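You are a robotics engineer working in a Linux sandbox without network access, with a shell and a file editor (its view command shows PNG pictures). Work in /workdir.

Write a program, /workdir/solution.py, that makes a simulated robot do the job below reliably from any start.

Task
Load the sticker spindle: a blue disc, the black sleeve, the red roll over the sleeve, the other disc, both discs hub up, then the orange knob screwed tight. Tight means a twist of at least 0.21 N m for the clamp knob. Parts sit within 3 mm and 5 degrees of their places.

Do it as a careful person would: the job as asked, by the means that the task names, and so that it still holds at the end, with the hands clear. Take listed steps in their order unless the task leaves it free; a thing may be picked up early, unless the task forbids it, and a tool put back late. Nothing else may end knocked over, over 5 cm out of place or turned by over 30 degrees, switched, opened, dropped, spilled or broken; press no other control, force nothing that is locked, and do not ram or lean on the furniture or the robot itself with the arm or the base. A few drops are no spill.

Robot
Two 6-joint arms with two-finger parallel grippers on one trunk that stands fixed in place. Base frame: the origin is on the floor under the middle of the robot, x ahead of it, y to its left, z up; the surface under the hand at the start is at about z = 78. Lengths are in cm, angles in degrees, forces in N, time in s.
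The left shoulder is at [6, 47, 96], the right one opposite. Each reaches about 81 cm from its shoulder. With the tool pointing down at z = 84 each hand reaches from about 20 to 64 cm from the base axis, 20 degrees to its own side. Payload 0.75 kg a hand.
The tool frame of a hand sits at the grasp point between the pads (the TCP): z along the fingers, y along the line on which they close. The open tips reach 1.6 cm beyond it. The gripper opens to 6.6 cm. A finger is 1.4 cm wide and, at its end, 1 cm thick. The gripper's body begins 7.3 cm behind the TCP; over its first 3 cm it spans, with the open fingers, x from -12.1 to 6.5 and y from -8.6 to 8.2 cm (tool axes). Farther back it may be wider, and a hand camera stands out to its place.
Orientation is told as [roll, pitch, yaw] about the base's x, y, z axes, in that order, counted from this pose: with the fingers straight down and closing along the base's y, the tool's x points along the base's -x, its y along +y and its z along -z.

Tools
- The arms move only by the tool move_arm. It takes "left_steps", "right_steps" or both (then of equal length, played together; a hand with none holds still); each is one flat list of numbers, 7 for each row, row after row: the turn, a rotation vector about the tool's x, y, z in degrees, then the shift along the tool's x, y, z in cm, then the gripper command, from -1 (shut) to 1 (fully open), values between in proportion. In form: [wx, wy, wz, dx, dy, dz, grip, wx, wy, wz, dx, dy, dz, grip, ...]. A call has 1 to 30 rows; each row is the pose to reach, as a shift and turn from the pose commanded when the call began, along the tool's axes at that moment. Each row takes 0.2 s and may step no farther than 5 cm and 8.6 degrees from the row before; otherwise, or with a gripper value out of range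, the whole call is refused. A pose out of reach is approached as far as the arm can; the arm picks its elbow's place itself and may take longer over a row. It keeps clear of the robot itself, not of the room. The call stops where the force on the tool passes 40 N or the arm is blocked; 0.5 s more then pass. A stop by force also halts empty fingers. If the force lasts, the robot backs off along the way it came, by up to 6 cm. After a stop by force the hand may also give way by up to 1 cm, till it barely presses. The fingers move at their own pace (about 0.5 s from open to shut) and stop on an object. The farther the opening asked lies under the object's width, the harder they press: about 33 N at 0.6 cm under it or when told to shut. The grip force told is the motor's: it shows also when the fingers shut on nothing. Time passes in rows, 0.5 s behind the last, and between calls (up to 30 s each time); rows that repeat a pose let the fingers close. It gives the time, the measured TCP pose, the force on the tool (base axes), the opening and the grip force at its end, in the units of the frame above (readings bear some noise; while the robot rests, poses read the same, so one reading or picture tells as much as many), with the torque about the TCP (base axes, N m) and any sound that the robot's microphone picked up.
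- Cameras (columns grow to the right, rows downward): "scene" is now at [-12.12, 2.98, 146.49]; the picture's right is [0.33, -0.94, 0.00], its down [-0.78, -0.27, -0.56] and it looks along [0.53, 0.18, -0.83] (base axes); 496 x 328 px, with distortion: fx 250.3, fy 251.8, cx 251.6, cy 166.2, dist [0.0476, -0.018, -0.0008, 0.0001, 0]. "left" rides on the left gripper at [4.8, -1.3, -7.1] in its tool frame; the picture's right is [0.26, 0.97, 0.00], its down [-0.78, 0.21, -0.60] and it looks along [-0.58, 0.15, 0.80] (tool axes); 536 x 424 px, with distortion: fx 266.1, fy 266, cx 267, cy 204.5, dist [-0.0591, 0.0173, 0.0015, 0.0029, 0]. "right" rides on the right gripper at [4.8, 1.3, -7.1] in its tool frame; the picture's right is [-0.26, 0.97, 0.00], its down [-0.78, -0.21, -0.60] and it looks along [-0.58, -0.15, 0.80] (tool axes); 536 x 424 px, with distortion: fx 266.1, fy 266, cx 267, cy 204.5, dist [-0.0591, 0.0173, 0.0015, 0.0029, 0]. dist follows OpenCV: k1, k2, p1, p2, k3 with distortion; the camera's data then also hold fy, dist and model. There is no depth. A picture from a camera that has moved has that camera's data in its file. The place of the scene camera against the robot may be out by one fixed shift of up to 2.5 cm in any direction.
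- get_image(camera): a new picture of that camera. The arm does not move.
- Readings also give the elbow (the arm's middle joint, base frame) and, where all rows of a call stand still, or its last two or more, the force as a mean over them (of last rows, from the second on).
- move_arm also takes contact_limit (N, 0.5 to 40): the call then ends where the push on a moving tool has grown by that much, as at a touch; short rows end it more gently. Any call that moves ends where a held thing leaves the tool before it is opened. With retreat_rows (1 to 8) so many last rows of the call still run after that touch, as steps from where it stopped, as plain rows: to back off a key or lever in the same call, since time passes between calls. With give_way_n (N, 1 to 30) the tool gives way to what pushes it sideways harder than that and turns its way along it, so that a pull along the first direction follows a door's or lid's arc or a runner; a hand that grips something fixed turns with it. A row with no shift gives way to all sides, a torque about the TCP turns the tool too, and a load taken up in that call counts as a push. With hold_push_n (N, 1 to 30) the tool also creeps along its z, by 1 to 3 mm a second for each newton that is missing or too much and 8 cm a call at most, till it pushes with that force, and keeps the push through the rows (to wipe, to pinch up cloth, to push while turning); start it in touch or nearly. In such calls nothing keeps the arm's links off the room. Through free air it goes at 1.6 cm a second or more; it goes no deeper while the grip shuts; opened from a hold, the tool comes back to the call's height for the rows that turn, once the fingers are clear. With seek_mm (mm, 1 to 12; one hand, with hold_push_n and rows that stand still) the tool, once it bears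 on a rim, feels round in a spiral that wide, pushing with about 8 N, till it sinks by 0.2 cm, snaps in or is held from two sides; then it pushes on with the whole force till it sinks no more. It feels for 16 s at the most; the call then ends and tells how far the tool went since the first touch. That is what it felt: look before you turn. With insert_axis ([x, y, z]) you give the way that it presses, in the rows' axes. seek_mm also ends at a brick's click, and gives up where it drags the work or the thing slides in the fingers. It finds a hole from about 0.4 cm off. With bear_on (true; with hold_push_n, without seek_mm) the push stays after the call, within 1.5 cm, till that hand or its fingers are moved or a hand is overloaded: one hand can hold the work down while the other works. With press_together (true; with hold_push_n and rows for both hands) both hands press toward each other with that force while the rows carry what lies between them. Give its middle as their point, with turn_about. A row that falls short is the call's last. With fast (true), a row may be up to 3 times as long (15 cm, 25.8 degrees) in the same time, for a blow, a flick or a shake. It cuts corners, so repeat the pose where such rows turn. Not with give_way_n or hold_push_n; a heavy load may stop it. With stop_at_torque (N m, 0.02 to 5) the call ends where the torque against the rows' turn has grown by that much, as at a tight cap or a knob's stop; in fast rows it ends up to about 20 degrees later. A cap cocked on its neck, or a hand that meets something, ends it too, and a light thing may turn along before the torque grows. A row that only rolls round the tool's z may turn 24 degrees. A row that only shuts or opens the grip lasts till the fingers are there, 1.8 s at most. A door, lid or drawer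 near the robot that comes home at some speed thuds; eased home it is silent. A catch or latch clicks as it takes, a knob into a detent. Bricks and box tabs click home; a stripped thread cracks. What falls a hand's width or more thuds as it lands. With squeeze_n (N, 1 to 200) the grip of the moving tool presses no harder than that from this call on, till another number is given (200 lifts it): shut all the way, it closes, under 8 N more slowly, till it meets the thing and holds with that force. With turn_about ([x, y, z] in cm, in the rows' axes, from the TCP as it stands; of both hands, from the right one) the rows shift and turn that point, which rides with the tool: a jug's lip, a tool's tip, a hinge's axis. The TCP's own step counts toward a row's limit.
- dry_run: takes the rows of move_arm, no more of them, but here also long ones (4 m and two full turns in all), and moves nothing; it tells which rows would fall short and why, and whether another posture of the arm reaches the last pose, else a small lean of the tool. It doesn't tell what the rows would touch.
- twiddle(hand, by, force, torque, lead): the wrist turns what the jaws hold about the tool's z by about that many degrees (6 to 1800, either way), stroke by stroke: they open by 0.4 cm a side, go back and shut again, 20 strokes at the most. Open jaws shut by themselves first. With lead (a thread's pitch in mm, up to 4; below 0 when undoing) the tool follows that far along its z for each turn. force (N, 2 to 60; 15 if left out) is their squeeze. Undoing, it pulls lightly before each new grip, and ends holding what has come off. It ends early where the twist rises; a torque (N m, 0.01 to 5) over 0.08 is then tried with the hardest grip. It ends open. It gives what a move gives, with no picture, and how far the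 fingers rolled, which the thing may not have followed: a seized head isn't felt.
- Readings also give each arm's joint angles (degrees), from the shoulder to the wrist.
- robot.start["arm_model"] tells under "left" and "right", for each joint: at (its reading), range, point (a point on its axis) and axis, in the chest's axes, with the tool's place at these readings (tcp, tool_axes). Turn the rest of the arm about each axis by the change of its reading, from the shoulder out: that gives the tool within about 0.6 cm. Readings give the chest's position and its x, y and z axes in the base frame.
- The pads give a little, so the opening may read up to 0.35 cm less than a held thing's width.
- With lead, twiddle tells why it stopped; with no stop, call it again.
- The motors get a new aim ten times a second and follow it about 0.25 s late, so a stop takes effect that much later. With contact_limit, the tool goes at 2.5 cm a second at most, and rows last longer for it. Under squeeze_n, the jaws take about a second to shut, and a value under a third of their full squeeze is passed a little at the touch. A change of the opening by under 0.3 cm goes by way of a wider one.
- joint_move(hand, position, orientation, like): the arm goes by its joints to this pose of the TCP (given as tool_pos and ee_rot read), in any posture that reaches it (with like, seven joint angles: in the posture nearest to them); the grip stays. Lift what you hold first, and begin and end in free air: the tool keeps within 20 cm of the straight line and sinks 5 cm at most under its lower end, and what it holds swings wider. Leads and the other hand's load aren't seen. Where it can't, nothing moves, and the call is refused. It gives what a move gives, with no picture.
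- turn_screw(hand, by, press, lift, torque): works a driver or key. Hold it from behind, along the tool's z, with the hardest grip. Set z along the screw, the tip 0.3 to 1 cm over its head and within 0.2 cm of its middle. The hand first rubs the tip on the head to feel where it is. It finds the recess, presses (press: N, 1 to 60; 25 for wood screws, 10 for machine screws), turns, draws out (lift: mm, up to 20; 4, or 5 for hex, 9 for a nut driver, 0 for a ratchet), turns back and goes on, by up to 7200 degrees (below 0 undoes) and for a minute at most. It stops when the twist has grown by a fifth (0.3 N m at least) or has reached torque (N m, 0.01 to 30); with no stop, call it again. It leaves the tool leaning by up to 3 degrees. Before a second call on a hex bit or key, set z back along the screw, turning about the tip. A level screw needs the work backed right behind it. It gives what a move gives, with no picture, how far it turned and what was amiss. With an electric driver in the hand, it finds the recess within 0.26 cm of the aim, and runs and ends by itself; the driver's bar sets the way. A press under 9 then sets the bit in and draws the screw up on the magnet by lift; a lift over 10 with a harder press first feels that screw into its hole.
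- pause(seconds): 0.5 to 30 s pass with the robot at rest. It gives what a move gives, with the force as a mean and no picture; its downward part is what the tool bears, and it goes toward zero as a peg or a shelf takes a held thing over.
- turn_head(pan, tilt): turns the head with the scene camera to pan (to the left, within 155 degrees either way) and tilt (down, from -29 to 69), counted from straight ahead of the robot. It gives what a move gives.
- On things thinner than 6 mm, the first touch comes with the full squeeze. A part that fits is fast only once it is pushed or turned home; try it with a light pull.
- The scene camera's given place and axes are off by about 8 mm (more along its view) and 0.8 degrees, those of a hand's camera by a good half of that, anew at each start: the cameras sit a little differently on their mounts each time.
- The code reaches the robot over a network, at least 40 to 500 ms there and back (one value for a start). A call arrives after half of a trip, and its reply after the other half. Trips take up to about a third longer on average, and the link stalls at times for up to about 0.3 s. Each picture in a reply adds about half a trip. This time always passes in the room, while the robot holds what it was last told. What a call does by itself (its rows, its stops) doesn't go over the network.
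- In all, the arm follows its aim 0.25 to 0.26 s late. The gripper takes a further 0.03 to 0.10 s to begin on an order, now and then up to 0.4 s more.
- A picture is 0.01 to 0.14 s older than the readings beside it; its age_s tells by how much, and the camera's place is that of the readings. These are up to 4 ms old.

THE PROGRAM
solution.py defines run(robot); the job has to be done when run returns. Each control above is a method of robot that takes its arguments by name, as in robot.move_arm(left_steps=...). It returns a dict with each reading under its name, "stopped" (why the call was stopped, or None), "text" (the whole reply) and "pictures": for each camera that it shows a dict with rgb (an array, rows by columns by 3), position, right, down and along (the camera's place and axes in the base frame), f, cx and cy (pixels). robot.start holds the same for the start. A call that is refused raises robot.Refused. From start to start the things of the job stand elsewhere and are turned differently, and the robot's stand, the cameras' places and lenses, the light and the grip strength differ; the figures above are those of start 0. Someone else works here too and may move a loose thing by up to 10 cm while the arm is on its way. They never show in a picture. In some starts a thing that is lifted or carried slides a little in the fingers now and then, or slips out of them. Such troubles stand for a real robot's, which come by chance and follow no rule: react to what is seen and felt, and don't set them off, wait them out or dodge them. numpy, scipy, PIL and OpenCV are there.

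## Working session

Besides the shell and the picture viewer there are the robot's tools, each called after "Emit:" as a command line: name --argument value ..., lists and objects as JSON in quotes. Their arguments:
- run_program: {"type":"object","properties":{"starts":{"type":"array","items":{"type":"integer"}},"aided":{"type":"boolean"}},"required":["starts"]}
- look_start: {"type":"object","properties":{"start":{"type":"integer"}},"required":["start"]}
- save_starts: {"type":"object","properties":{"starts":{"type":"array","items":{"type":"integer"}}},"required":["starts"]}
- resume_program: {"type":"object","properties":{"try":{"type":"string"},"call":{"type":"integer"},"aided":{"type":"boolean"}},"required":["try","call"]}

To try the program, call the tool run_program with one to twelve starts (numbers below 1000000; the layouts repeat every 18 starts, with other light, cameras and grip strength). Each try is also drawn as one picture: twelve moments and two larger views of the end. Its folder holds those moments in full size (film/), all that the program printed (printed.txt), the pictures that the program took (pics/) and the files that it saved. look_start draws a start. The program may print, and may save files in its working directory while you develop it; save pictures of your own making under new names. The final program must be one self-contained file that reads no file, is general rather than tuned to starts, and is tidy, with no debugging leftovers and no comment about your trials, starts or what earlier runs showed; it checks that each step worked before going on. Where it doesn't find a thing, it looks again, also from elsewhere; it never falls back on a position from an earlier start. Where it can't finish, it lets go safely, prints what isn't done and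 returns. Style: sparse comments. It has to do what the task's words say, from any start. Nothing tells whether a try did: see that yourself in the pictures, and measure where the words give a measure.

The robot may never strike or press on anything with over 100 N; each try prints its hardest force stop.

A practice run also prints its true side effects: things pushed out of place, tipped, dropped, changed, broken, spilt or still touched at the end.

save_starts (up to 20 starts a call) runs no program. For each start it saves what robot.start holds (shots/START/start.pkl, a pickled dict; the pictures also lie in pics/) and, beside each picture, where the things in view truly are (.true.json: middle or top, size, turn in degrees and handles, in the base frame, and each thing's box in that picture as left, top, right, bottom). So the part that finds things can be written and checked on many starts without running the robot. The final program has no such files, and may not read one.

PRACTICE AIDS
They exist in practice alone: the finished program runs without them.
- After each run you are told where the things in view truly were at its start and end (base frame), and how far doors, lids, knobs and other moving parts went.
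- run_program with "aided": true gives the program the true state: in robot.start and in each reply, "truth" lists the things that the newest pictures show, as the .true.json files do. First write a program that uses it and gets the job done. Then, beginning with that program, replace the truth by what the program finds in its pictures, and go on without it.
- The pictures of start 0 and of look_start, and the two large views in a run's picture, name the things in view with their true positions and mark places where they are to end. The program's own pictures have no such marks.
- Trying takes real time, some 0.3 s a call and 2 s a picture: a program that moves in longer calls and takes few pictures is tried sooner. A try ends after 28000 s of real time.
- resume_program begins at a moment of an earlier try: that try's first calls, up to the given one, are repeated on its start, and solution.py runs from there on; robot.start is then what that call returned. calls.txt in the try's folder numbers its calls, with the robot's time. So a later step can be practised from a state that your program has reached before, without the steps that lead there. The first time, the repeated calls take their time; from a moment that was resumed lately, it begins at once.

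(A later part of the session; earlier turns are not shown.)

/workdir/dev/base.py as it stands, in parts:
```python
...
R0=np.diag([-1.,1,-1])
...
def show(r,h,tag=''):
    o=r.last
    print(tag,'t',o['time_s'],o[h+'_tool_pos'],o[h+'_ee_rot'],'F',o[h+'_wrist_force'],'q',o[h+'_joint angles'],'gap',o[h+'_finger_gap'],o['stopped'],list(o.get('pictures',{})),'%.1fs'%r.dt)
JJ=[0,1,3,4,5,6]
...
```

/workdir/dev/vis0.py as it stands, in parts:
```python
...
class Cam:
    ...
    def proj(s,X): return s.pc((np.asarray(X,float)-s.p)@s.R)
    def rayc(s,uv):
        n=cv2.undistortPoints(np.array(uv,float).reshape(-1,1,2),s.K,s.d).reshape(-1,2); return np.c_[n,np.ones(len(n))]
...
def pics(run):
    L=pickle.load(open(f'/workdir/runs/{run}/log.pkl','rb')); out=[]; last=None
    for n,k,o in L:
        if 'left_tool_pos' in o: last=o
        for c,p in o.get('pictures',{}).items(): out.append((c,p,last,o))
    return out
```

View /workdir/dev/z.png

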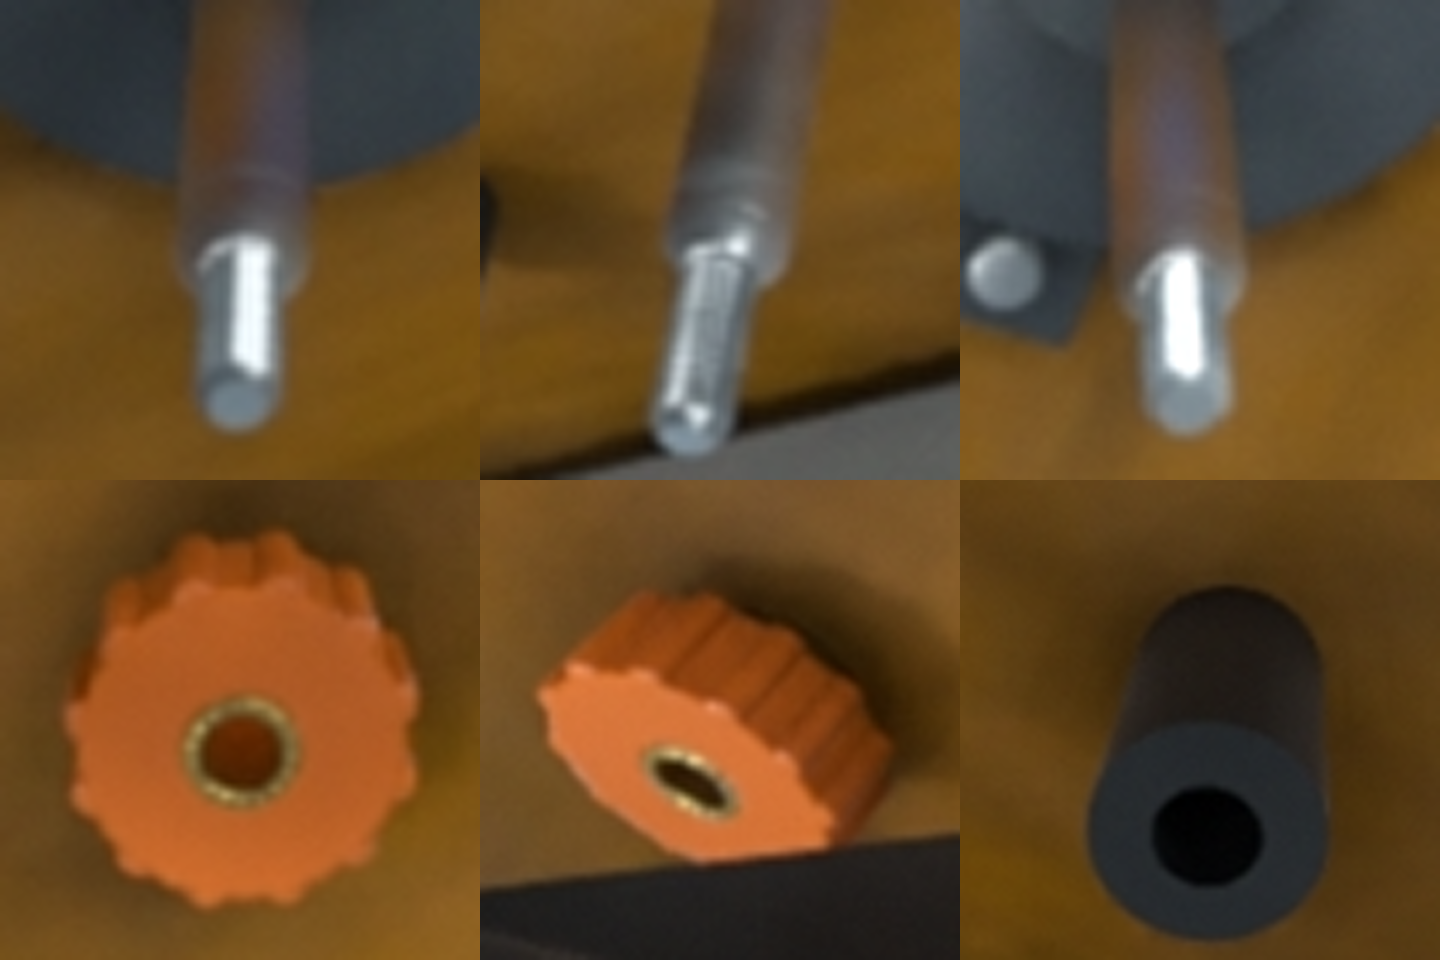

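```bash
cd /workdir; cat > dev/ba.py <<'E'
import sys; sys.path.insert(0,'/workdir/dev')
from vis0 import *
from scipy.optimize import least_squares
from scipy.ndimage import map_coordinates
BLUE=(-1,0,1); COOL=(-.15,0,1); LUM=(.33,.34,.33); DARK=(-.33,-.34,-.33); ORG=(1,-1.4,0); UNW=(-1,0,.8); RED=(1,-1.4,.5)
D=dict(dt=.3,hr=1.2,db=.55,sb=.55,rc=1.35,kr=1.33,k0=.6,kb=.45,br=4.4,bh=.8,cr=1.7,ch=1.1,sr=.5,sh=9.,tr=.3,th=11.,eb=5.4,bz=.6,bor=.5,DR=4.,RR=2.8,SR=1.2)
def model(kind,D):
    if kind=='disc': return [(D['DR'],0,D['dt']),(D['hr'],0,1.8)],[('far',D['DR'],D['dt'],BLUE),('near',D['DR'],0,BLUE),('all',D['db'],1.8,DARK),('near',D['hr'],1.8,LUM)]
    if kind=='sleeve': return [(D['SR'],0,4.4)],[('far',D['SR'],4.4,UNW),('near',D['SR'],0,UNW),('side',D['SR'],(.2,4.2),UNW),('all',D['sb'],4.4,DARK)]
    if kind=='roll': return [(D['RR'],0,5.6)],[('all',D['RR'],5.6,(0,.5,.5)),('all',D['rc'],5.6,DARK)]
    if kind=='knob': return [(D['kr'],D['k0'],1.8)],[('far',D['kr'],1.8,ORG),('near',D['kr'],D['k0'],ORG),('all',D['kb'],1.8,(-.6,1,0))]
    if kind=='base': return [(D['br'],0,D['bh']),(D['sr'],0,D['sh']),(D['tr'],0,D['th'])],[('far',D['br'],D['bh'],COOL),('near',D['br'],0,COOL),('near',D['cr'],D['ch'],LUM),('side',D['sr'],(4,8.3),COOL),('side',D['tr'],(D['sh']+.6,D['th']-.2),COOL),('far',D['tr']*.8,D['th'],COOL)]
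def points(kind,D,c,eye):
    e=eye-c; d=np.hypot(*e[:2]); a0=np.arctan2(e[1],e[0]); P=[];N=[];C=[];I=[]
    for i,(w,r,z,ch) in enumerate(model(kind,D)[1]):
        t=np.arccos(min(r/d,1)); n=60 if r>2 else 24 if r>.4 else 10
        if w=='side':
            a=np.repeat([a0-t,a0+t],8); z=np.tile(np.linspace(*z,8),2)
        else:
            s=(np.arange(n)+.5)/n
            a=a0+{'far':t+s*(2*np.pi-2*t),'near':(2*s-1)*t*.9,'all':s*2*np.pi}[w]
            if w=='near': a=a[::2]
            z=np.full(len(a),z)
        u=np.c_[np.cos(a),np.sin(a),0*a]
        P.append(c+r*u+np.outer(z,[0,0,1])); N.append(u); C.append(np.tile(ch,(len(a),1))); I+=[i]*len(a)
        T=np.tile([0,0,1.],(len(a),1)) if w=='side' else np.c_[-u[:,1],u[:,0],0*a]
        N[-1]=np.stack([u,T],1)
    return np.vstack(P),np.vstack(N),np.vstack(C),np.array(I)
def hidden(P,eye,c,cyls):
    d=eye-P; out=np.zeros(len(P),bool); o=P-c
    for r,z0,z1 in cyls:
        t0=np.clip((z0-o[:,2])/d[:,2],0,1); t1=np.clip((z1-.02-o[:,2])/d[:,2],0,1)
        t=np.clip(-(o[:,:2]*d[:,:2]).sum(1)/(d[:,:2]**2).sum(1),t0,t1)
        out|=(t1>t0)&(np.linalg.norm(o[:,:2]+t[:,None]*d[:,:2],axis=1)<r-.03)
    return out
def search(cam,P,N,C,L):
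    uv=cam.proj(P); t=cam.proj(P+.01*N[:,1])-uv; t/=np.linalg.norm(t,axis=1)[:,None]; n=np.c_[t[:,1],-t[:,0]]
    n*=np.sign(((cam.proj(P+.01*N[:,0])-uv)*n).sum(1))[:,None]
    s=np.arange(-L-1,L+1.01,.25)
    X=uv[:,None,None]+s[None,:,None,None]*n[:,None,None]+np.array([-1,0,1.])[None,None,:,None]*t[:,None,None]
    v=sum(map_coordinates(cam.f[...,k],[X[...,1],X[...,0]],order=1,mode='nearest').mean(2)*C[:,k,None] for k in range(3))
    g=v[:,:-8]-v[:,8:]; s=s[4:-4]
    j=np.argmax(g*np.exp(-.5*(s/L)**2),1)
    r=np.arange(len(P)); w=np.maximum(g-.5*g[r,j][:,None],0)*(np.abs(s[None]-s[j][:,None])<2.6)
    off=(w*s).sum(1)/(w.sum(1)+1e-9)
    H,W=cam.f.shape[:2]
    ok=(g[r,j]>4)&(j>0)&(j<len(s)-1)&(uv[:,0]>3)&(uv[:,0]<W-4)&(uv[:,1]>3)&(uv[:,1]<H-4)&(((P-cam.p)@cam.R[:,2])/np.linalg.norm(P-cam.p,axis=1)>.55)
    return uv+off[:,None]*n,n,ok
def fingers(h):
    m=np.zeros((424,536),np.uint8)
    for pl in ([(-1,130),(205,115),(205,160),(80,424),(-1,424)],[(345,185),(365,158),(536,260),(536,424),(400,424)]):
        pl=np.array(pl)
        if h=='right': pl[:,0]=544-pl[:,0]; pl[:,1]+=8
        cv2.fillPoly(m,[pl],1)
    return m
NAMES={'guide disc':'disc','core sleeve':'sleeve','sticker roll':'roll','clamp knob':'knob'}
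def setpose(c,x): c.R=Rot.from_rotvec(np.radians(x[3:6])).as_matrix()@c.R0; c.p=c.p0+x[:3]
def collect(c,objs,D,L):
    out=[]
    for k,(kind,pos) in enumerate(objs):
        P,N,C,I=points(kind,D,pos,c.p); m,n,ok=search(c,P,N,C,L)
        for k2,p2 in objs: ok&=~hidden(P,c.p,p2,model(k2,D)[0])
        ij=np.clip(np.nan_to_num(m).round().astype(int),0,[535,423]); ok&=c.mask[ij[:,1],ij[:,0]]==0
        if ok.sum()>8: out.append((k,m,n,ok,I))
    return out
def resid(c,objs,D,obs):
    return np.concatenate([(((c.proj(points(objs[k][0],D,objs[k][1],c.p)[0])-m)*n).sum(1))[ok] for k,m,n,ok,I in obs]+[np.zeros(1)])
def draw(c,objs,D,obs,k=2):
    im=cv2.resize(c.rgb,None,fx=k,fy=k,interpolation=cv2.INTER_CUBIC)[...,::-1].copy()
    for j,m,n,ok,I in obs:
        uv=c.proj(points(objs[j][0],D,objs[j][1],c.p)[0])
        for a,b in zip(uv[ok],m[ok]):
            cv2.circle(im,tuple(((b+.5)*k).astype(int)),1,(0,0,255),-1); cv2.circle(im,tuple(((a+.5)*k).astype(int)),1,(0,255,0),-1)
    return im
def prep(h,p):
    c=Cam(p); c.R0=c.R.copy(); c.p0=c.p.copy(); c.f=c.rgb.astype(np.float32); c.mask=fingers(h); c.h=h; c.x=np.zeros(6); return c
def fitcam(c,objs,D,Ls=(20,14,10,6,4,3)):
    for L in Ls:
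        obs=collect(c,objs,D,L)
        def f(x): setpose(c,x); return np.r_[resid(c,objs,D,obs),x[:3]/.5*L/4,x[3:]/3*L/4]
        c.x=least_squares(f,c.x,loss='cauchy',f_scale=L/5).x; setpose(c,c.x)
    return obs
if __name__=='__main__':
    P=pics('005_start0'); T=P[0][3]['truth']
    objs=[(NAMES[t['name']],np.array(t['centre'][:2]+[78.])) for t in T if t['name'] in NAMES]+[('base',np.array([42.3,2.6,78.]))]
    cams=[]
    for h,p,last,o in P:
        if h=='scene' or last[h+'_finger_gap']<6: continue
        c=prep(h,p); c.last=last; fitcam(c,objs,D); cams.append(c)
    keys=list(D); 
    for it in range(3):
        O=[collect(c,objs,D,4 if it else 6) for c in cams]; o0=[o[1].copy() for o in objs]; d0=np.array([D[k] for k in keys])
        nd=len(keys); no=2*len(objs)
        def f(x):
            Dn=dict(zip(keys,x[:nd])); ob=[(o[0],np.r_[x[nd+2*i:nd+2*i+2],78]) for i,o in enumerate(objs)]; r=[]
            for i,c in enumerate(cams):
                y=x[nd+no+6*i:][:6]; setpose(c,y); r+=[resid(c,ob,Dn,O[i]),y[:3]/3,y[3:]/15]
            r.append((x[:nd]-d0)/3); r.append((x[nd:nd+no-2]-np.array([t['centre'][:2] for t in T if t['name'] in NAMES]).ravel())*10)
            return np.concatenate(r)
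        x=np.r_[d0,np.array(o0)[:,:2].ravel(),np.concatenate([c.x for c in cams])]
        for _ in range(4):
            r=f(x); J=np.array([(f(x+1e-4*e)-r)/1e-4 for e in np.eye(len(x))]).T; w=1/(1+(r/.6)**2)
            x=x-np.linalg.solve(J.T@(J*w[:,None]),J.T@(r*w))
        r=f(x); D.update(zip(keys,x[:nd])); objs=[(o[0],np.r_[x[nd+2*i:nd+2*i+2],78]) for i,o in enumerate(objs)]
        for i,c in enumerate(cams): c.x=x[nd+no+6*i:][:6]
        print({k:round(float(v),3) for k,v in D.items()},objs,np.median(abs(r)))
    for c in cams:
        p=np.array(c.last[c.h+'_tool_pos']); E=c.R@c.R0.T; pt=c.p+E@(p-c.p0)
        Rt=Rot.from_euler('xyz',c.last[c.h+'_ee_rot'],degrees=True).as_matrix()@np.diag([-1.,1,-1])
        print(c.h,p,c.last[c.h+'_ee_rot'],'cam',c.x,'tcp',pt-p,'rot tool',Rt.T@c.x[3:])
    pickle.dump((cams,objs,D,O),open('/workdir/dev/ba.pkl','wb'))
    cv2.imwrite('/workdir/dev/z.png',np.vstack([np.hstack([draw(cams[i],objs,D,O[i],2)[:560,100:900] for i in pr]) for pr in ((9,12),(14,25))]))
E
time python3 dev/ba.py
```

```text
{'dt': 0.365, 'hr': 1.231, 'db': 0.534, 'sb': 0.518, 'rc': 1.419, 'kr': 1.365, 'k0': 0.669, 'kb': 0.463, 'br': 4.46, 'bh': 0.77, 'cr': 1.806, 'ch': 1.324, 'sr': 0.48, 'sh': 3.801, 'tr': 0.273, 'th': 10.862, 'eb': 5.4, 'bz': 0.6, 'bor': 0.5, 'DR': 4.063, 'RR': 2.855, 'SR': 1.19} [('disc', array([40.41, 25.21, 78.  ])), ('sleeve', array([47.95, -9.16, 78.  ])), ('roll', array([ 36.  , -14.58,  78.  ])), ('disc', array([38.11, 13.13, 78.  ])), ('knob', array([32.61,  2.1 , 78.  ])), ('base', array([42.29,  2.5 , 78.  ]))] 0.17611353498735247
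{'dt': 0.369, 'hr': 1.229, 'db': 0.534, 'sb': 0.518, 'rc': 1.432, 'kr': 1.366, 'k0': 0.673, 'kb': 0.464, 'br': 4.461, 'bh': 0.763, 'cr': 1.81, 'ch': 1.327, 'sr': 0.474, 'sh': 4.004, 'tr': 0.281, 'th': 10.847, 'eb': 5.4, 'bz': 0.6, 'bor': 0.5, 'DR': 4.058, 'RR': 2.851, 'SR': 1.189} [('disc', array([40.41, 25.18, 78.  ])), ('sleeve', array([47.94, -9.16, 78.  ])), ('roll', array([ 36.  , -14.57,  78.  ])), ('disc', array([38.11, 13.12, 78.  ])), ('knob', array([32.62,  2.1 , 78.  ])), ('base', array([42.29,  2.48, 78.  ]))] 0.1697471661781443
{'dt': 0.369, 'hr': 1.229, 'db': 0.534, 'sb': 0.518, 'rc': 1.436, 'kr': 1.366, 'k0': 0.674, 'kb': 0.464, 'br': 4.461, 'bh': 0.763, 'cr': 1.811, 'ch': 1.327, 'sr': 0.474, 'sh': 3.823, 'tr': 0.289, 'th': 10.837, 'eb': 5.4, 'bz': 0.6, 'bor': 0.5, 'DR': 4.057, 'RR': 2.851, 'SR': 1.189} [('disc', array([40.41, 25.18, 78.  ])), ('sleeve', array([47.94, -9.16, 78.  ])), ('roll', array([ 36.  , -14.57,  78.  ])), ('disc', array([38.11, 13.12, 78.  ])), ('knob', array([32.62,  2.1 , 78.  ])), ('base', array([42.29,  2.48, 78.  ]))] 0.16985396175618472
right [ 33.88 -10.24 104.18] [-0.6, 0.5, 0.1] cam [-0.1   0.09 -0.3  -2.98 -1.5  -0.45] tcp [ 0.07 -0.31 -0.09] rot tool [ 2.98 -1.49  0.49]
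left [ 31.27  16.67 107.45] [0.5, 0.5, 0.0] cam [ 0.11 -0.32  0.98 -1.21  1.7   1.04] tcp [-0.13 -0.39  0.82] rot tool [ 1.21  1.71 -1.01]
right [ 23.97 -24.02 104.19] [0.1, -0.6, 39.9] cam [-0.03 -0.46 -0.09 -2.9  -1.46  0.03] tcp [ 0.15 -0.81 -0.08] rot tool [ 3.16  0.75 -0.06]
left [39.95  4.98 93.84] [0.1, 0.3, -50.0] cam [-0.38 -0.26  0.51 -1.11  1.22  1.38] tcp [-0.47 -0.31  0.48] rot tool [ 1.66 -0.06 -1.37]
left [40.22  4.93 94.17] [0.1, -0.4, -50.0] cam [-0.42 -0.26  0.5  -1.09  1.21  1.37] tcp [-0.5  -0.3   0.47] rot tool [ 1.62 -0.05 -1.38]
left [40.11  5.26 93.99] [-0.1, 0.1, -50.0] cam [-0.4  -0.26  0.51 -1.12  1.19  1.4 ] tcp [-0.48 -0.3   0.49] rot tool [ 1.63 -0.09 -1.4 ]
left [39.92  4.93 94.04] [0.0, -0.1, -50.0] cam [-0.46 -0.29  0.51 -1.07  1.13  1.39] tcp [-0.53 -0.33  0.49] rot tool [ 1.55 -0.09 -1.4 ]
left [40.06  5.06 93.28] [0.0, 0.2, -50.1] cam [-0.39 -0.27  0.51 -1.08  1.19  1.44] tcp [-0.47 -0.31  0.48] rot tool [ 1.61 -0.06 -1.43]
left [39.9   5.   93.09] [-0.1, 0.2, -49.6] cam [-0.38 -0.3   0.5  -1.04  1.25  1.45] tcp [-0.47 -0.33  0.47] rot tool [ 1.63  0.01 -1.44]
left [41.    2.86 92.18] [-0.1, -10.6, -49.9] cam [-0.4  -0.22  0.47 -1.21  1.41  1.63] tcp [-0.44 -0.21  0.44] rot tool [ 1.53 -0.03 -1.94]
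left [40.99  3.07 93.03] [0.3, -9.9, -10.1] cam [-0.06 -0.45  0.54 -1.1   1.37  1.44] tcp [-0.21 -0.42  0.39] rot tool [ 1.05  1.17 -1.64]
left [40.95  3.05 93.07] [0.0, -9.9, -90.1] cam [-0.58  0.12  0.43 -1.16  1.22  1.51] tcp [-0.55  0.03  0.53] rot tool [ 0.94 -1.16 -1.7 ]
left [39.96  5.18 91.82] [-0.2, -29.8, -50.1] cam [-0.49 -0.01  0.4  -1.29  1.25  1.97] tcp [-0.4   0.1   0.39] rot tool [ 0.57 -0.2  -2.6 ]
left [37.95 13.03 90.  ] [0.5, 0.0, -49.9] cam [-0.49 -0.23  0.48 -1.12  1.03  2.05] tcp [-0.52 -0.23  0.47] rot tool [ 1.51 -0.18 -2.05]
left [38.08 13.07 83.94] [0.4, 0.0, -49.9] cam [-0.49 -0.19  0.41 -1.    0.92  2.34] tcp [-0.48 -0.15  0.39] rot tool [ 1.35 -0.16 -2.34]
left [37.96 13.08 84.03] [-0.3, -19.9, -49.6] cam [-0.46  0.01  0.48 -1.07  1.15  2.57] tcp [-0.36  0.16  0.45] rot tool [ 0.6  -0.08 -2.95]
left [33.05  3.21 91.88] [0.1, 0.0, -54.9] cam [-0.56 -0.32  0.44 -0.79  1.3   1.74] tcp [-0.62 -0.3   0.4 ] rot tool [ 1.52  0.11 -1.74]
left [32.8   1.93 84.05] [0.0, 0.1, -54.9] cam [-0.53 -0.33  0.35 -0.64  1.16  2.15] tcp [-0.56 -0.27  0.31] rot tool [ 1.32  0.14 -2.14]
left [32.64  2.08 93.19] [0.0, 0.8, -55.1] cam [-0.55 -0.38  0.49 -0.71  1.3   1.61] tcp [-0.63 -0.37  0.45] rot tool [ 1.5   0.16 -1.59]
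left [ 29.92  20.22 100.54] [0.0, -0.8, -45.3] cam [-0.65 -0.28  0.68 -1.13  1.18  1.72] tcp [-0.72 -0.29  0.65] rot tool [ 1.61  0.03 -1.75]
left [ 29.86  20.38 100.62] [0.1, -0.7, -45.4] cam [-0.67 -0.3   0.66 -1.12  1.1   1.72] tcp [-0.73 -0.31  0.63] rot tool [ 1.55 -0.02 -1.74]
left [ 23.85  24.03 104.44] [-0.7, -1.3, -40.1] cam [-0.86 -0.35  0.76 -0.93  1.14  1.53] tcp [-0.94 -0.35  0.7 ] rot tool [ 1.41  0.25 -1.56]
right [ 35.91 -14.29  95.69] [0.2, 0.4, 44.8] cam [-0.31 -0.3  -0.16 -2.99 -1.48  0.42] tcp [-0.14 -0.64 -0.16] rot tool [ 3.17  1.06 -0.39]
right [ 36.09 -14.32  88.75] [0.1, 0.2, 45.2] cam [-0.26 -0.37 -0.22 -2.86 -1.24  1.  ] tcp [-0.15 -0.65 -0.24] rot tool [ 2.9   1.15 -0.99]
right [45.99 -9.14 93.66] [0.1, 0.4, 45.3] cam [-0.24 -0.15 -0.31 -2.79 -1.06 -0.12] tcp [-0.1  -0.51 -0.34] rot tool [2.72 1.23 0.14]
right [47.15 -8.96 86.92] [0.0, 0.4, 45.2] cam [-0.04  0.15 -0.53 -4.19 -0.86  0.78] tcp [ 0.04 -0.32 -0.62] rot tool [ 3.57  2.36 -0.76]
right [39.9  -3.13 92.84] [-0.4, -9.3, 50.4] cam [-0.25 -0.1  -0.27 -2.83 -1.2   0.08] tcp [-0.12 -0.4  -0.35] rot tool [ 2.68  1.41 -0.53]
right [37.87 -3.33 91.69] [-0.6, -29.7, 50.5] cam [-0.21 -0.09 -0.51 -2.3  -0.94  0.95] tcp [-0.23 -0.15 -0.61] rot tool [ 1.43  1.16 -1.92]
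real	4m28.937s
user	4m29.199s
sys	0m0.700s
```

View /workdir/dev/z.png

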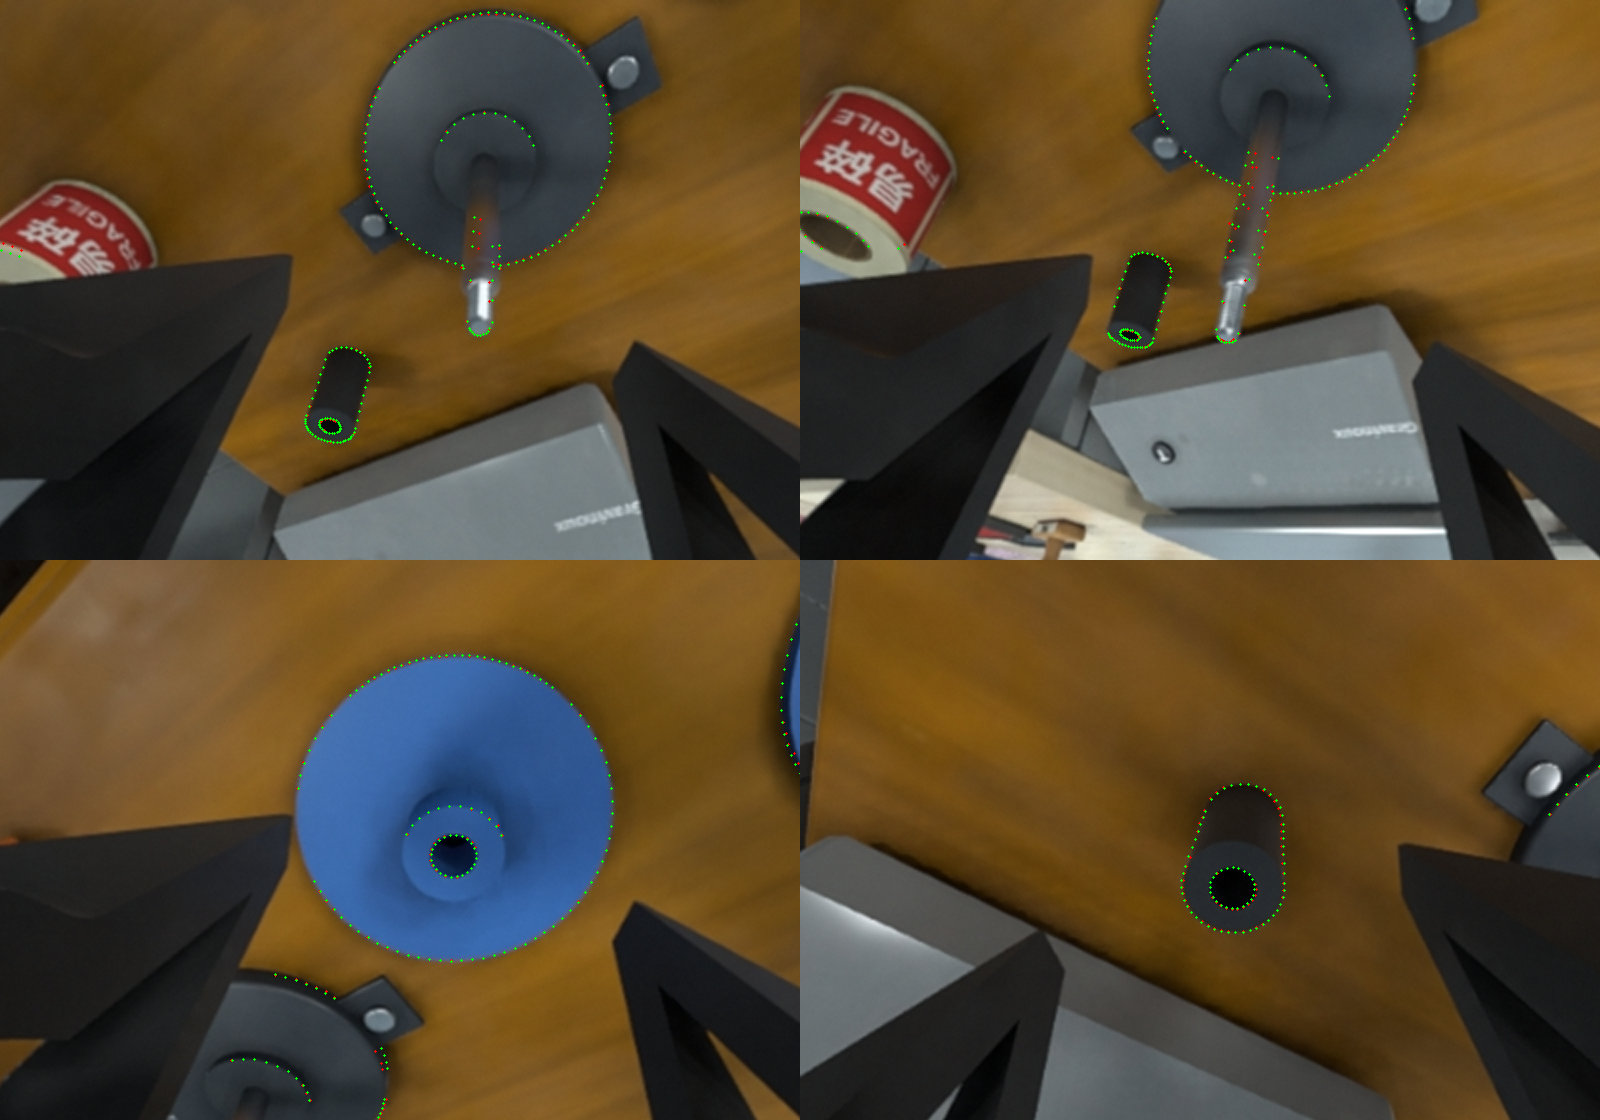

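```bash
cd /workdir; python3 - <<'E'
import cv2,numpy as np
ims=[]
for f in ('064_left','057_left','059_left','061_left'):
    im=cv2.imread(f'runs/005_start0/pics/{f}.png'); im=(255*(im/255.)**.55).astype(np.uint8)
    im=cv2.resize(im[100:],None,fx=1.8,fy=1.8,interpolation=cv2.INTER_CUBIC)
    for x in range(0,536,50): cv2.line(im,(int((x+.5)*1.8),0),(int((x+.5)*1.8),8),(0,0,255)); cv2.putText(im,str(x),(int(x*1.8),20),0,.4,(0,0,255))
    ims.append(im)
cv2.imwrite('dev/z.png',np.vstack([np.hstack(ims[:2]),np.hstack(ims[2:])])); print(ims[0].shape)
import sys; sys.path.insert(0,'dev')
from vis0 import *
for h,p,l,o in pics('005_start0')[-11:-6]: print(l['left_finger_gap'])
E
```

```text
(583, 965, 3)
3.29
2.31
0.0
6.6
6.6
```

View /workdir/dev/z.png

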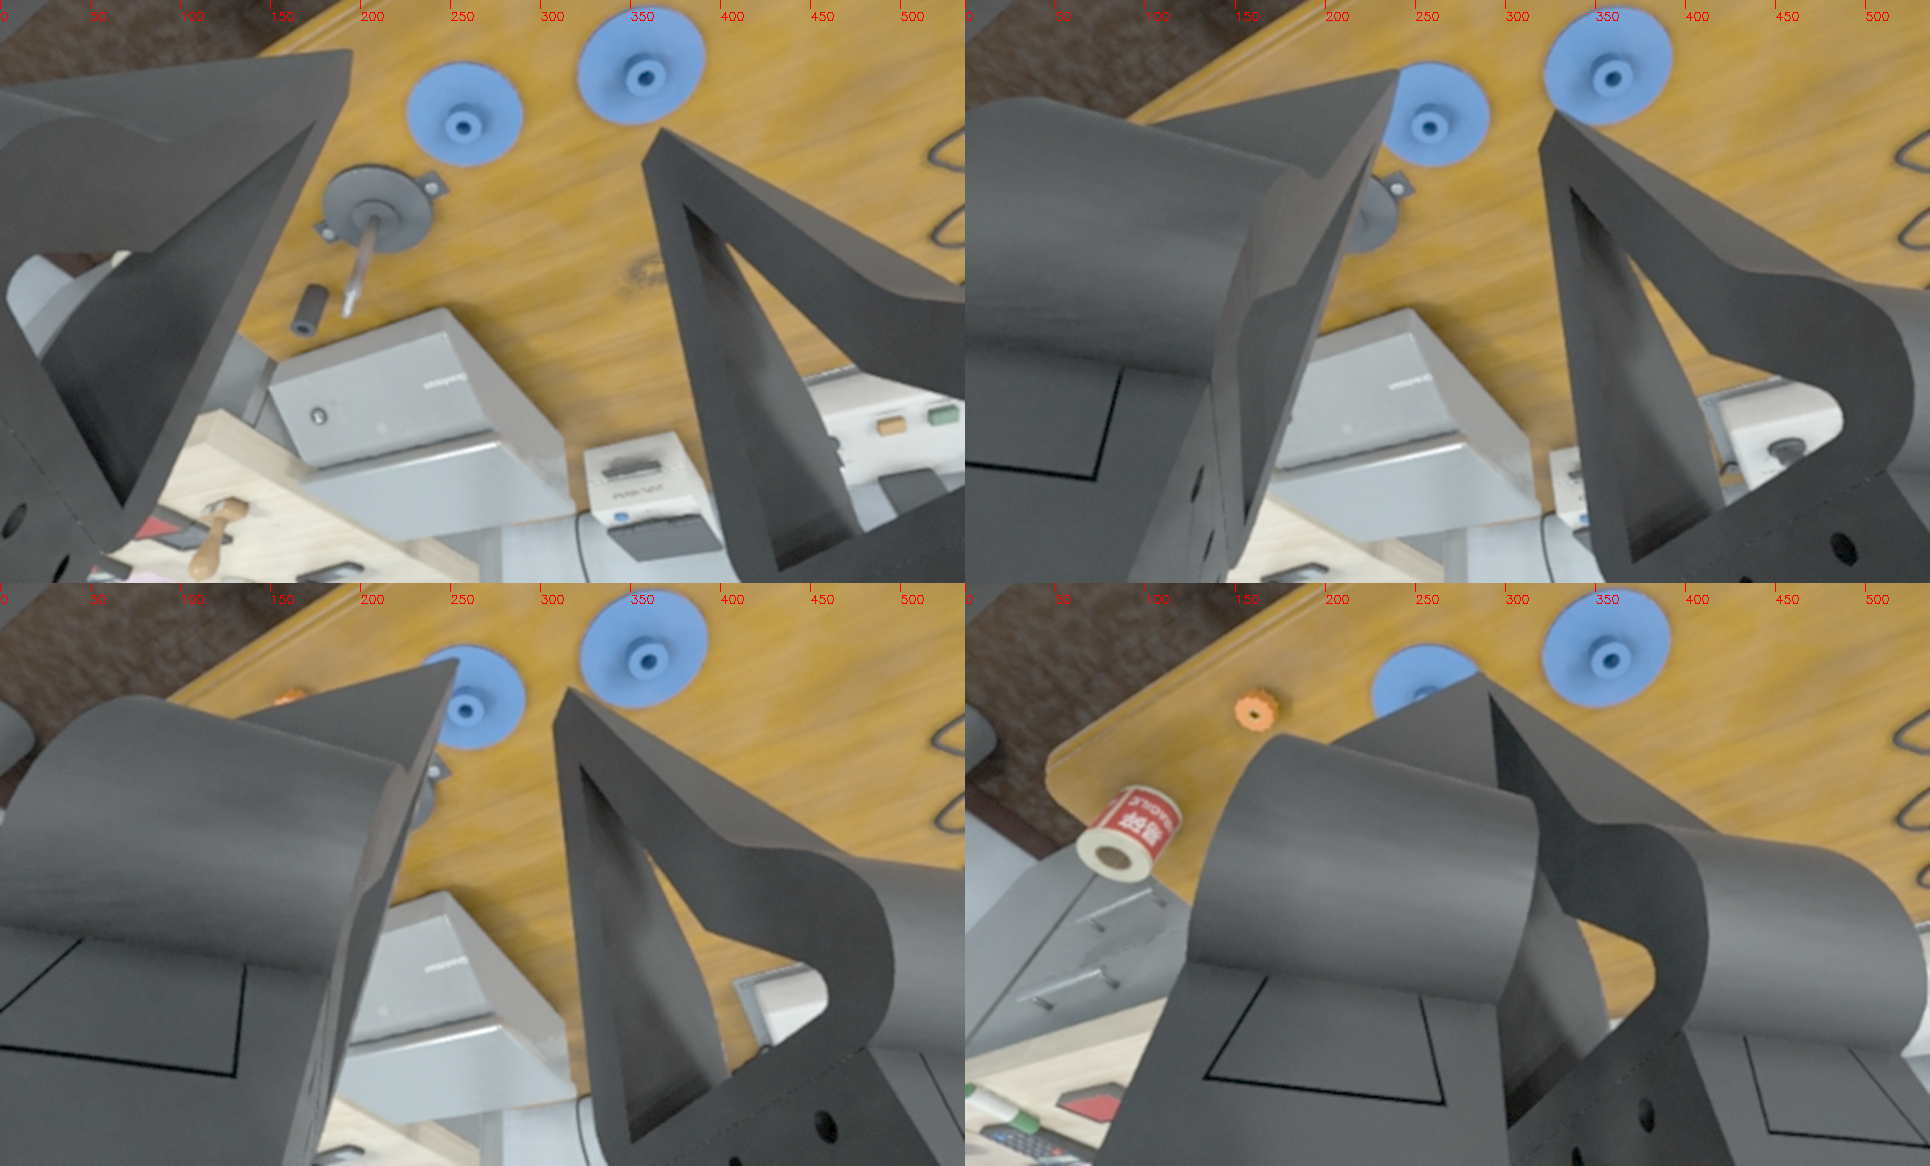

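```bash
cd /workdir; cat > dev/fing.py <<'E'
import sys; sys.path.insert(0,'/workdir/dev')
from vis0 import *
from scipy.optimize import least_squares
from scipy.ndimage import map_coordinates
R0=np.diag([-1.,1,-1])
def incam(h,p,o):
    c=Cam(p); R=Rot.from_euler('xyz',o[h+'_ee_rot'],degrees=True).as_matrix()@R0
    c.p=R.T@(c.p-o[h+'_tool_pos']); c.R=R.T@c.R; c.p0=c.p.copy(); c.R0=c.R.copy(); c.gap=o[h+'_finger_gap']; c.h=h; c.f=c.rgb.astype(np.float32); return c
if __name__=='__main__':
    P=pics('005_start0'); c=incam(*P[-8][:3]); print(c.p,c.R.T)
    def tri(obs):
        A=[];b=[]
        for (u,v),y in obs:
            d=c.rayc([(u+.5)/1.8-.5,(v+.5)/1.8-.5+100])[0]@c.R.T; d/=np.linalg.norm(d); M=np.eye(3)-np.outer(d,d); A.append(M); b.append(M@(c.p-[0,y,0]))
        x=np.linalg.lstsq(np.vstack(A),np.concatenate(b),rcond=None); return x[0],x[1]
    print('Anear',tri([((351,49),-3.3),((433,69),-1.645),((459,75),-1.155)]))
    print('Afar',tri([((662,127),3.3),((592,110),1.645),((569,104),1.155)]))
    print('Aall',tri([((351,49),-3.3),((433,69),-1.645),((459,75),-1.155),((662,127),3.3),((592,110),1.645),((569,104),1.155)]))
    print('B',tri([((349,96),-3.3),((642,164),3.3),((574,149),1.645),((553,142),1.155)]))
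    print('win tip',tri([((316,120),-3.3),((684,204),3.3),((606,186),1.645),((581,180),1.155)]))
    print('win base',tri([((123,507),-3.3),((779,571),3.3),((668,563),1.645),((631,560),1.155)]))
    print('blk in front',tri([((1315-965,178),-1.645),((405,768-583),-1.155),((1530-965,800-583),0)]))
    print('blk in back',tri([((1211-965,382),-1.645),((331,977-583),-1.155),((1497-965,1004-583),0)]))
    print('blk out',tri([((1030-965,98),-1.645),((135,696-583),-1.155),((1280-965,734-583),0)]))
    print('knee',tri([((905,292),3.3),((1745-965,270),1.645),((745,845-583),1.155),((1592-965,822-583),0)]))
    print('far blk back',tri([((1885-965,472),1.645),((863,1048-583),1.155),((1686-965,1031-583),0)]))
E
python3 dev/fing.py
```

```text
[ 4.85 -1.19 -7.15] [[ 0.26  0.97  0.  ]
 [-0.78  0.21 -0.6 ]
 [-0.58  0.15  0.8 ]]
Anear (array([1.02, 0.5 , 1.83]), array([0.]))
Afar (array([0.95, 0.6 , 1.94]), array([0.]))
Aall (array([1.05, 0.51, 1.74]), array([0.]))
B (array([-0.01,  0.57,  1.87]), array([0.]))
win tip (array([ 0.64,  0.5 , -0.4 ]), array([0.01]))
win base (array([-0.27,  0.36, -5.64]), array([0.07]))
blk in front (array([ 2.74,  0.01, -4.37]), array([0.01]))
blk in back (array([ 2.24, -0.19, -5.72]), array([0.]))
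blk out (array([ 2.91, -1.85, -4.42]), array([0.]))
knee (array([ 2.26,  0.96, -3.82]), array([0.01]))
far blk back (array([ 2.15,  1.16, -5.69]), array([0.]))
```

```bash
cd /workdir; cat > dev/fing2.py <<'E'
import sys; sys.path.insert(0,'/workdir/dev')
from fing import *
def lines(F,gap,h):
    xa,xb,x1,y1,a1,t,x3,y3=F; P=[];N=[]
    for sg in (-1,1):
        near=(sg<0)==(h=='left')
        for a,b,n,k,(s0,s1) in (((xa,0,1.6),(xb,0,1.6),(0,-1,.3),5,(.2,.8)),((xb,0,1.6),(x1,y1,-5),(-1,-1,0),24,(.04,.97)),((a1,t,1.6),(x3,y3,-4),(.5,1,1),24,(.04,.75))):
            a=np.array(a,float);b=np.array(b,float); s=np.linspace(s0,s1,k)[:,None]
            P.append((a+s*(b-a)+[0,gap/2,0])*[1,sg,1]); N.append(np.tile(np.array([np.array(n)/np.linalg.norm(n),(b-a)/np.linalg.norm(b-a)])*[1,sg,1],(k,1,1)))
    return np.vstack(P),np.vstack(N)
from ba import search,setpose
def obs(c,F,L):
    P,N=lines(F,c.gap,c.h); m,n,ok=search(c,P,N,np.tile([-.5,-.4,-.1],(len(P),1)),L); return m,n,ok
def res(c,F,o): m,n,ok=o; return ((c.proj(lines(F,c.gap,c.h)[0])-m)*n).sum(1)[ok]
F=np.array([.53,-.53,-.8,0,.53,.15,1.8,2.4])
cams=[]
for s in range(18):
    d=pickle.load(open(f'/workdir/shots/{s}/start.pkl','rb'))
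    for h in ('left','right'): cams.append(incam(h,d['pictures'][h],d))
print(np.array([c.p for c in cams[::2]]).T,np.array([c.p for c in cams[1::2]]).T)
def fit(c,Ls):
    for L in Ls:
        o=obs(c,F,L)
        def f(x): setpose(c,x); return np.r_[res(c,F,o),x[:3]/.45*L/6,x[3:]/.5*L/6]
        c.x=least_squares(f,c.x,loss='cauchy',f_scale=L/5).x; setpose(c,c.x)
for c in cams: c.x=np.zeros(6); fit(c,(40,30,20,10))
P=pics('005_start0'); ex=[incam(*P[i][:3]) for i in (-11,-10)]
for it in range(4):
    for c in cams: fit(c,(10,5))
    for c in ex: c.p0=cams[0].p0; c.R0=cams[0].R0; setpose(c,cams[0].x)
    O=[obs(c,F,6 if it<2 else 3) for c in cams]; Oe=[obs(c,F,6) for c in ex]
    for o in Oe: o[2][:53]=0; o[2][:5]=0
    def one(i,F,y):
        setpose(cams[i],y); r=[res(cams[i],F,O[i]),y[:3]/.45*.5,y[3:]/.5*.5]
        if i==0:
            for c,o in zip(ex,Oe): setpose(c,y); r.append(res(c,F,o))
        return np.concatenate(r)
    for _ in range(3):
        n=8+6*len(cams); H=np.eye(n)*1e-3; g=np.zeros(n); R=[]
        for i,c in enumerate(cams):
            z=np.r_[F,c.x]; r=one(i,z[:8],z[8:]); J=np.array([(one(i,(z+1e-4*e)[:8],(z+1e-4*e)[8:])-r)/1e-4 for e in np.eye(14)]).T; w=1/(1+(r/.7)**2)
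            ix=np.r_[0:8,8+6*i:14+6*i]; H[np.ix_(ix,ix)]+=J.T@(J*w[:,None]); g[ix]+=J.T@(r*w); R.append(r)
        d=-np.linalg.solve(H,g); F=F+d[:8]
        for i,c in enumerate(cams): c.x=c.x+d[8+6*i:14+6*i]; setpose(c,c.x)
    print(F.round(3).tolist(),np.median(abs(np.concatenate(R))))
X=np.array([c.x for c in cams]); print(np.c_[X[::2],X[1::2]],X.std(0),X[::2].mean(0),X[1::2].mean(0))
print([int((abs(res(c,F,obs(c,F,3)))<.7).sum()) for c in cams])
ims=[]
for c in cams[:3]+ex[1:]:
    im=cv2.resize((255*(c.rgb/255.)**.6).astype(np.uint8),None,fx=1.5,fy=1.5)[...,::-1].copy()
    for a in c.proj(lines(F,c.gap,c.h)[0]): cv2.circle(im,tuple(((a+.5)*1.5).astype(int)),1,(0,0,255),-1)
    ims.append(im[130:])
cv2.imwrite('/workdir/dev/z.png',np.vstack([np.hstack(ims[:2]),np.hstack(ims[2:])]))
E
time python3 dev/fing2.py
```

```text
[[ 4.78  4.9   4.9   4.74  4.84  4.85  4.75  4.87  4.87  4.86  4.76  4.74  4.87  4.72  4.84  4.71  4.77  4.91]
 [-1.18 -1.35 -1.24 -1.24 -1.19 -1.27 -1.22 -1.28 -1.23 -1.22 -1.23 -1.24 -1.24 -1.28 -1.2  -1.34 -1.31 -1.28]
 [-7.13 -7.16 -7.16 -7.13 -7.13 -7.15 -7.17 -7.12 -7.15 -7.18 -7.15 -7.16 -7.14 -7.19 -7.15 -7.03 -7.15 -7.15]] [[ 4.82  4.78  4.87  4.81  4.83  4.83  4.8   4.92  4.86  4.82  4.83  4.79  4.84  4.78  4.45  4.76  4.79  4.84]
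 [ 1.3   1.23  1.25  1.32  1.27  1.23  1.32  1.3   1.24  1.27  1.29  1.31  1.25  1.29  1.14  1.28  1.27  1.28]
 [-7.1  -7.1  -7.09 -7.11 -7.1  -7.12 -7.11 -7.02 -7.08 -7.1  -7.1  -7.13 -7.08 -7.09 -6.54 -7.13 -7.11 -7.08]]
[1.314, -0.387, -0.669, -0.075, 0.749, -0.068, 1.965, 2.073] 0.12764669545048024
[1.495, -0.385, -0.66, -0.097, 0.772, -0.119, 2.015, 1.946] 0.12371921423400117
[5.764, -0.377, -0.75, -0.065, 0.772, -0.101, 2.012, 1.97] 0.11287499868149464
[12.992, -0.369, -1.368, 0.169, 0.601, 0.281, 1.725, 2.7] 0.11169899347736623
[[-0.17 -0.37 -0.56  0.68 -0.09  0.64  0.2   0.04  0.01 -0.6  -0.18 -0.96]
 [-0.16  0.25 -0.14 -0.22  0.01  0.21 -0.15  0.13  0.18  0.23  0.47  0.27]
 [-0.58  0.77 -1.1   5.    0.55  1.01 -0.65  0.    0.3   1.43  0.19  0.56]
 [ 0.05 -0.25 -0.53  0.51 -0.23  0.32 -0.27 -0.05  0.49  0.82  0.19  0.25]
 [-0.25 -0.12  0.58 -0.15  0.09  0.25 -0.05 -0.8  -1.39  0.6   2.54 -4.97]
 [-0.03  0.04  0.1  -0.07 -0.52  0.27 -0.06  0.28 -0.4  -0.93  0.   -0.6 ]
 [-0.15 -0.09  0.24  0.63  0.19  0.28  0.02 -0.69 -0.09 -3.44 -0.96 -2.02]
 [-0.41 -0.09 -0.55 -0.07 -0.33  0.63 -0.17  0.01  3.21 -1.46 -4.72  0.98]
 [ 0.24  0.14 -0.13  0.39 -0.06  0.75  0.48 -0.11 -0.65 -0.38 -0.09 -0.97]
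 [ 0.39  0.23 -0.82  0.34 -0.45  0.29  0.34 -0.32  0.24 -1.7  -3.95 -1.45]
 [-0.69 -0.17  1.    0.57  0.11  0.28  0.56 -0.16 -0.85 -0.82 -0.3  -1.17]
 [ 0.12  0.41 -0.47  4.18 -0.39  1.45 -0.56  0.05  0.35  0.5  -0.17  0.01]
 [ 0.32 -0.07 -1.24  0.48  0.03  0.8  -0.12  0.02 -0.12 -0.43  0.   -0.18]
 [-0.58  0.01  0.03 -0.3  -0.44  0.31  0.24 -0.06 -0.82 -1.06  0.07 -0.39]
 [-0.12  0.09  0.02 -0.18 -0.15 -0.    1.03  0.11 -1.79 -1.55  0.18 -1.04]
 [ 0.28  0.29 -1.65  0.25 -0.4   0.61  0.07 -0.21 -0.27  0.12 -0.03 -0.09]
 [ 0.54  0.41 -0.09 -0.66  0.17  0.67  0.39 -0.1  -0.51 -0.46  0.07 -0.18]
 [ 0.31  0.19 -0.67 -0.03  0.22  0.53 -0.17 -0.31 -1.12  0.76  0.25 -0.06]] [0.38 0.29 0.86 1.41 1.13 1.1 ] [-0.05  0.09 -0.33  0.63 -0.09  0.52] [ 0.06 -0.12 -0.18 -0.47 -0.36 -0.67]
[70, 75, 71, 72, 60, 68, 73, 69, 73, 56, 75, 76, 68, 54, 72, 33, 72, 76, 77, 53, 69, 78, 51, 71, 74, 74, 74, 75, 72, 74, 66, 73, 74, 76, 71, 76]
real	0m39.051s
user	0m38.659s
sys	0m0.472s
```

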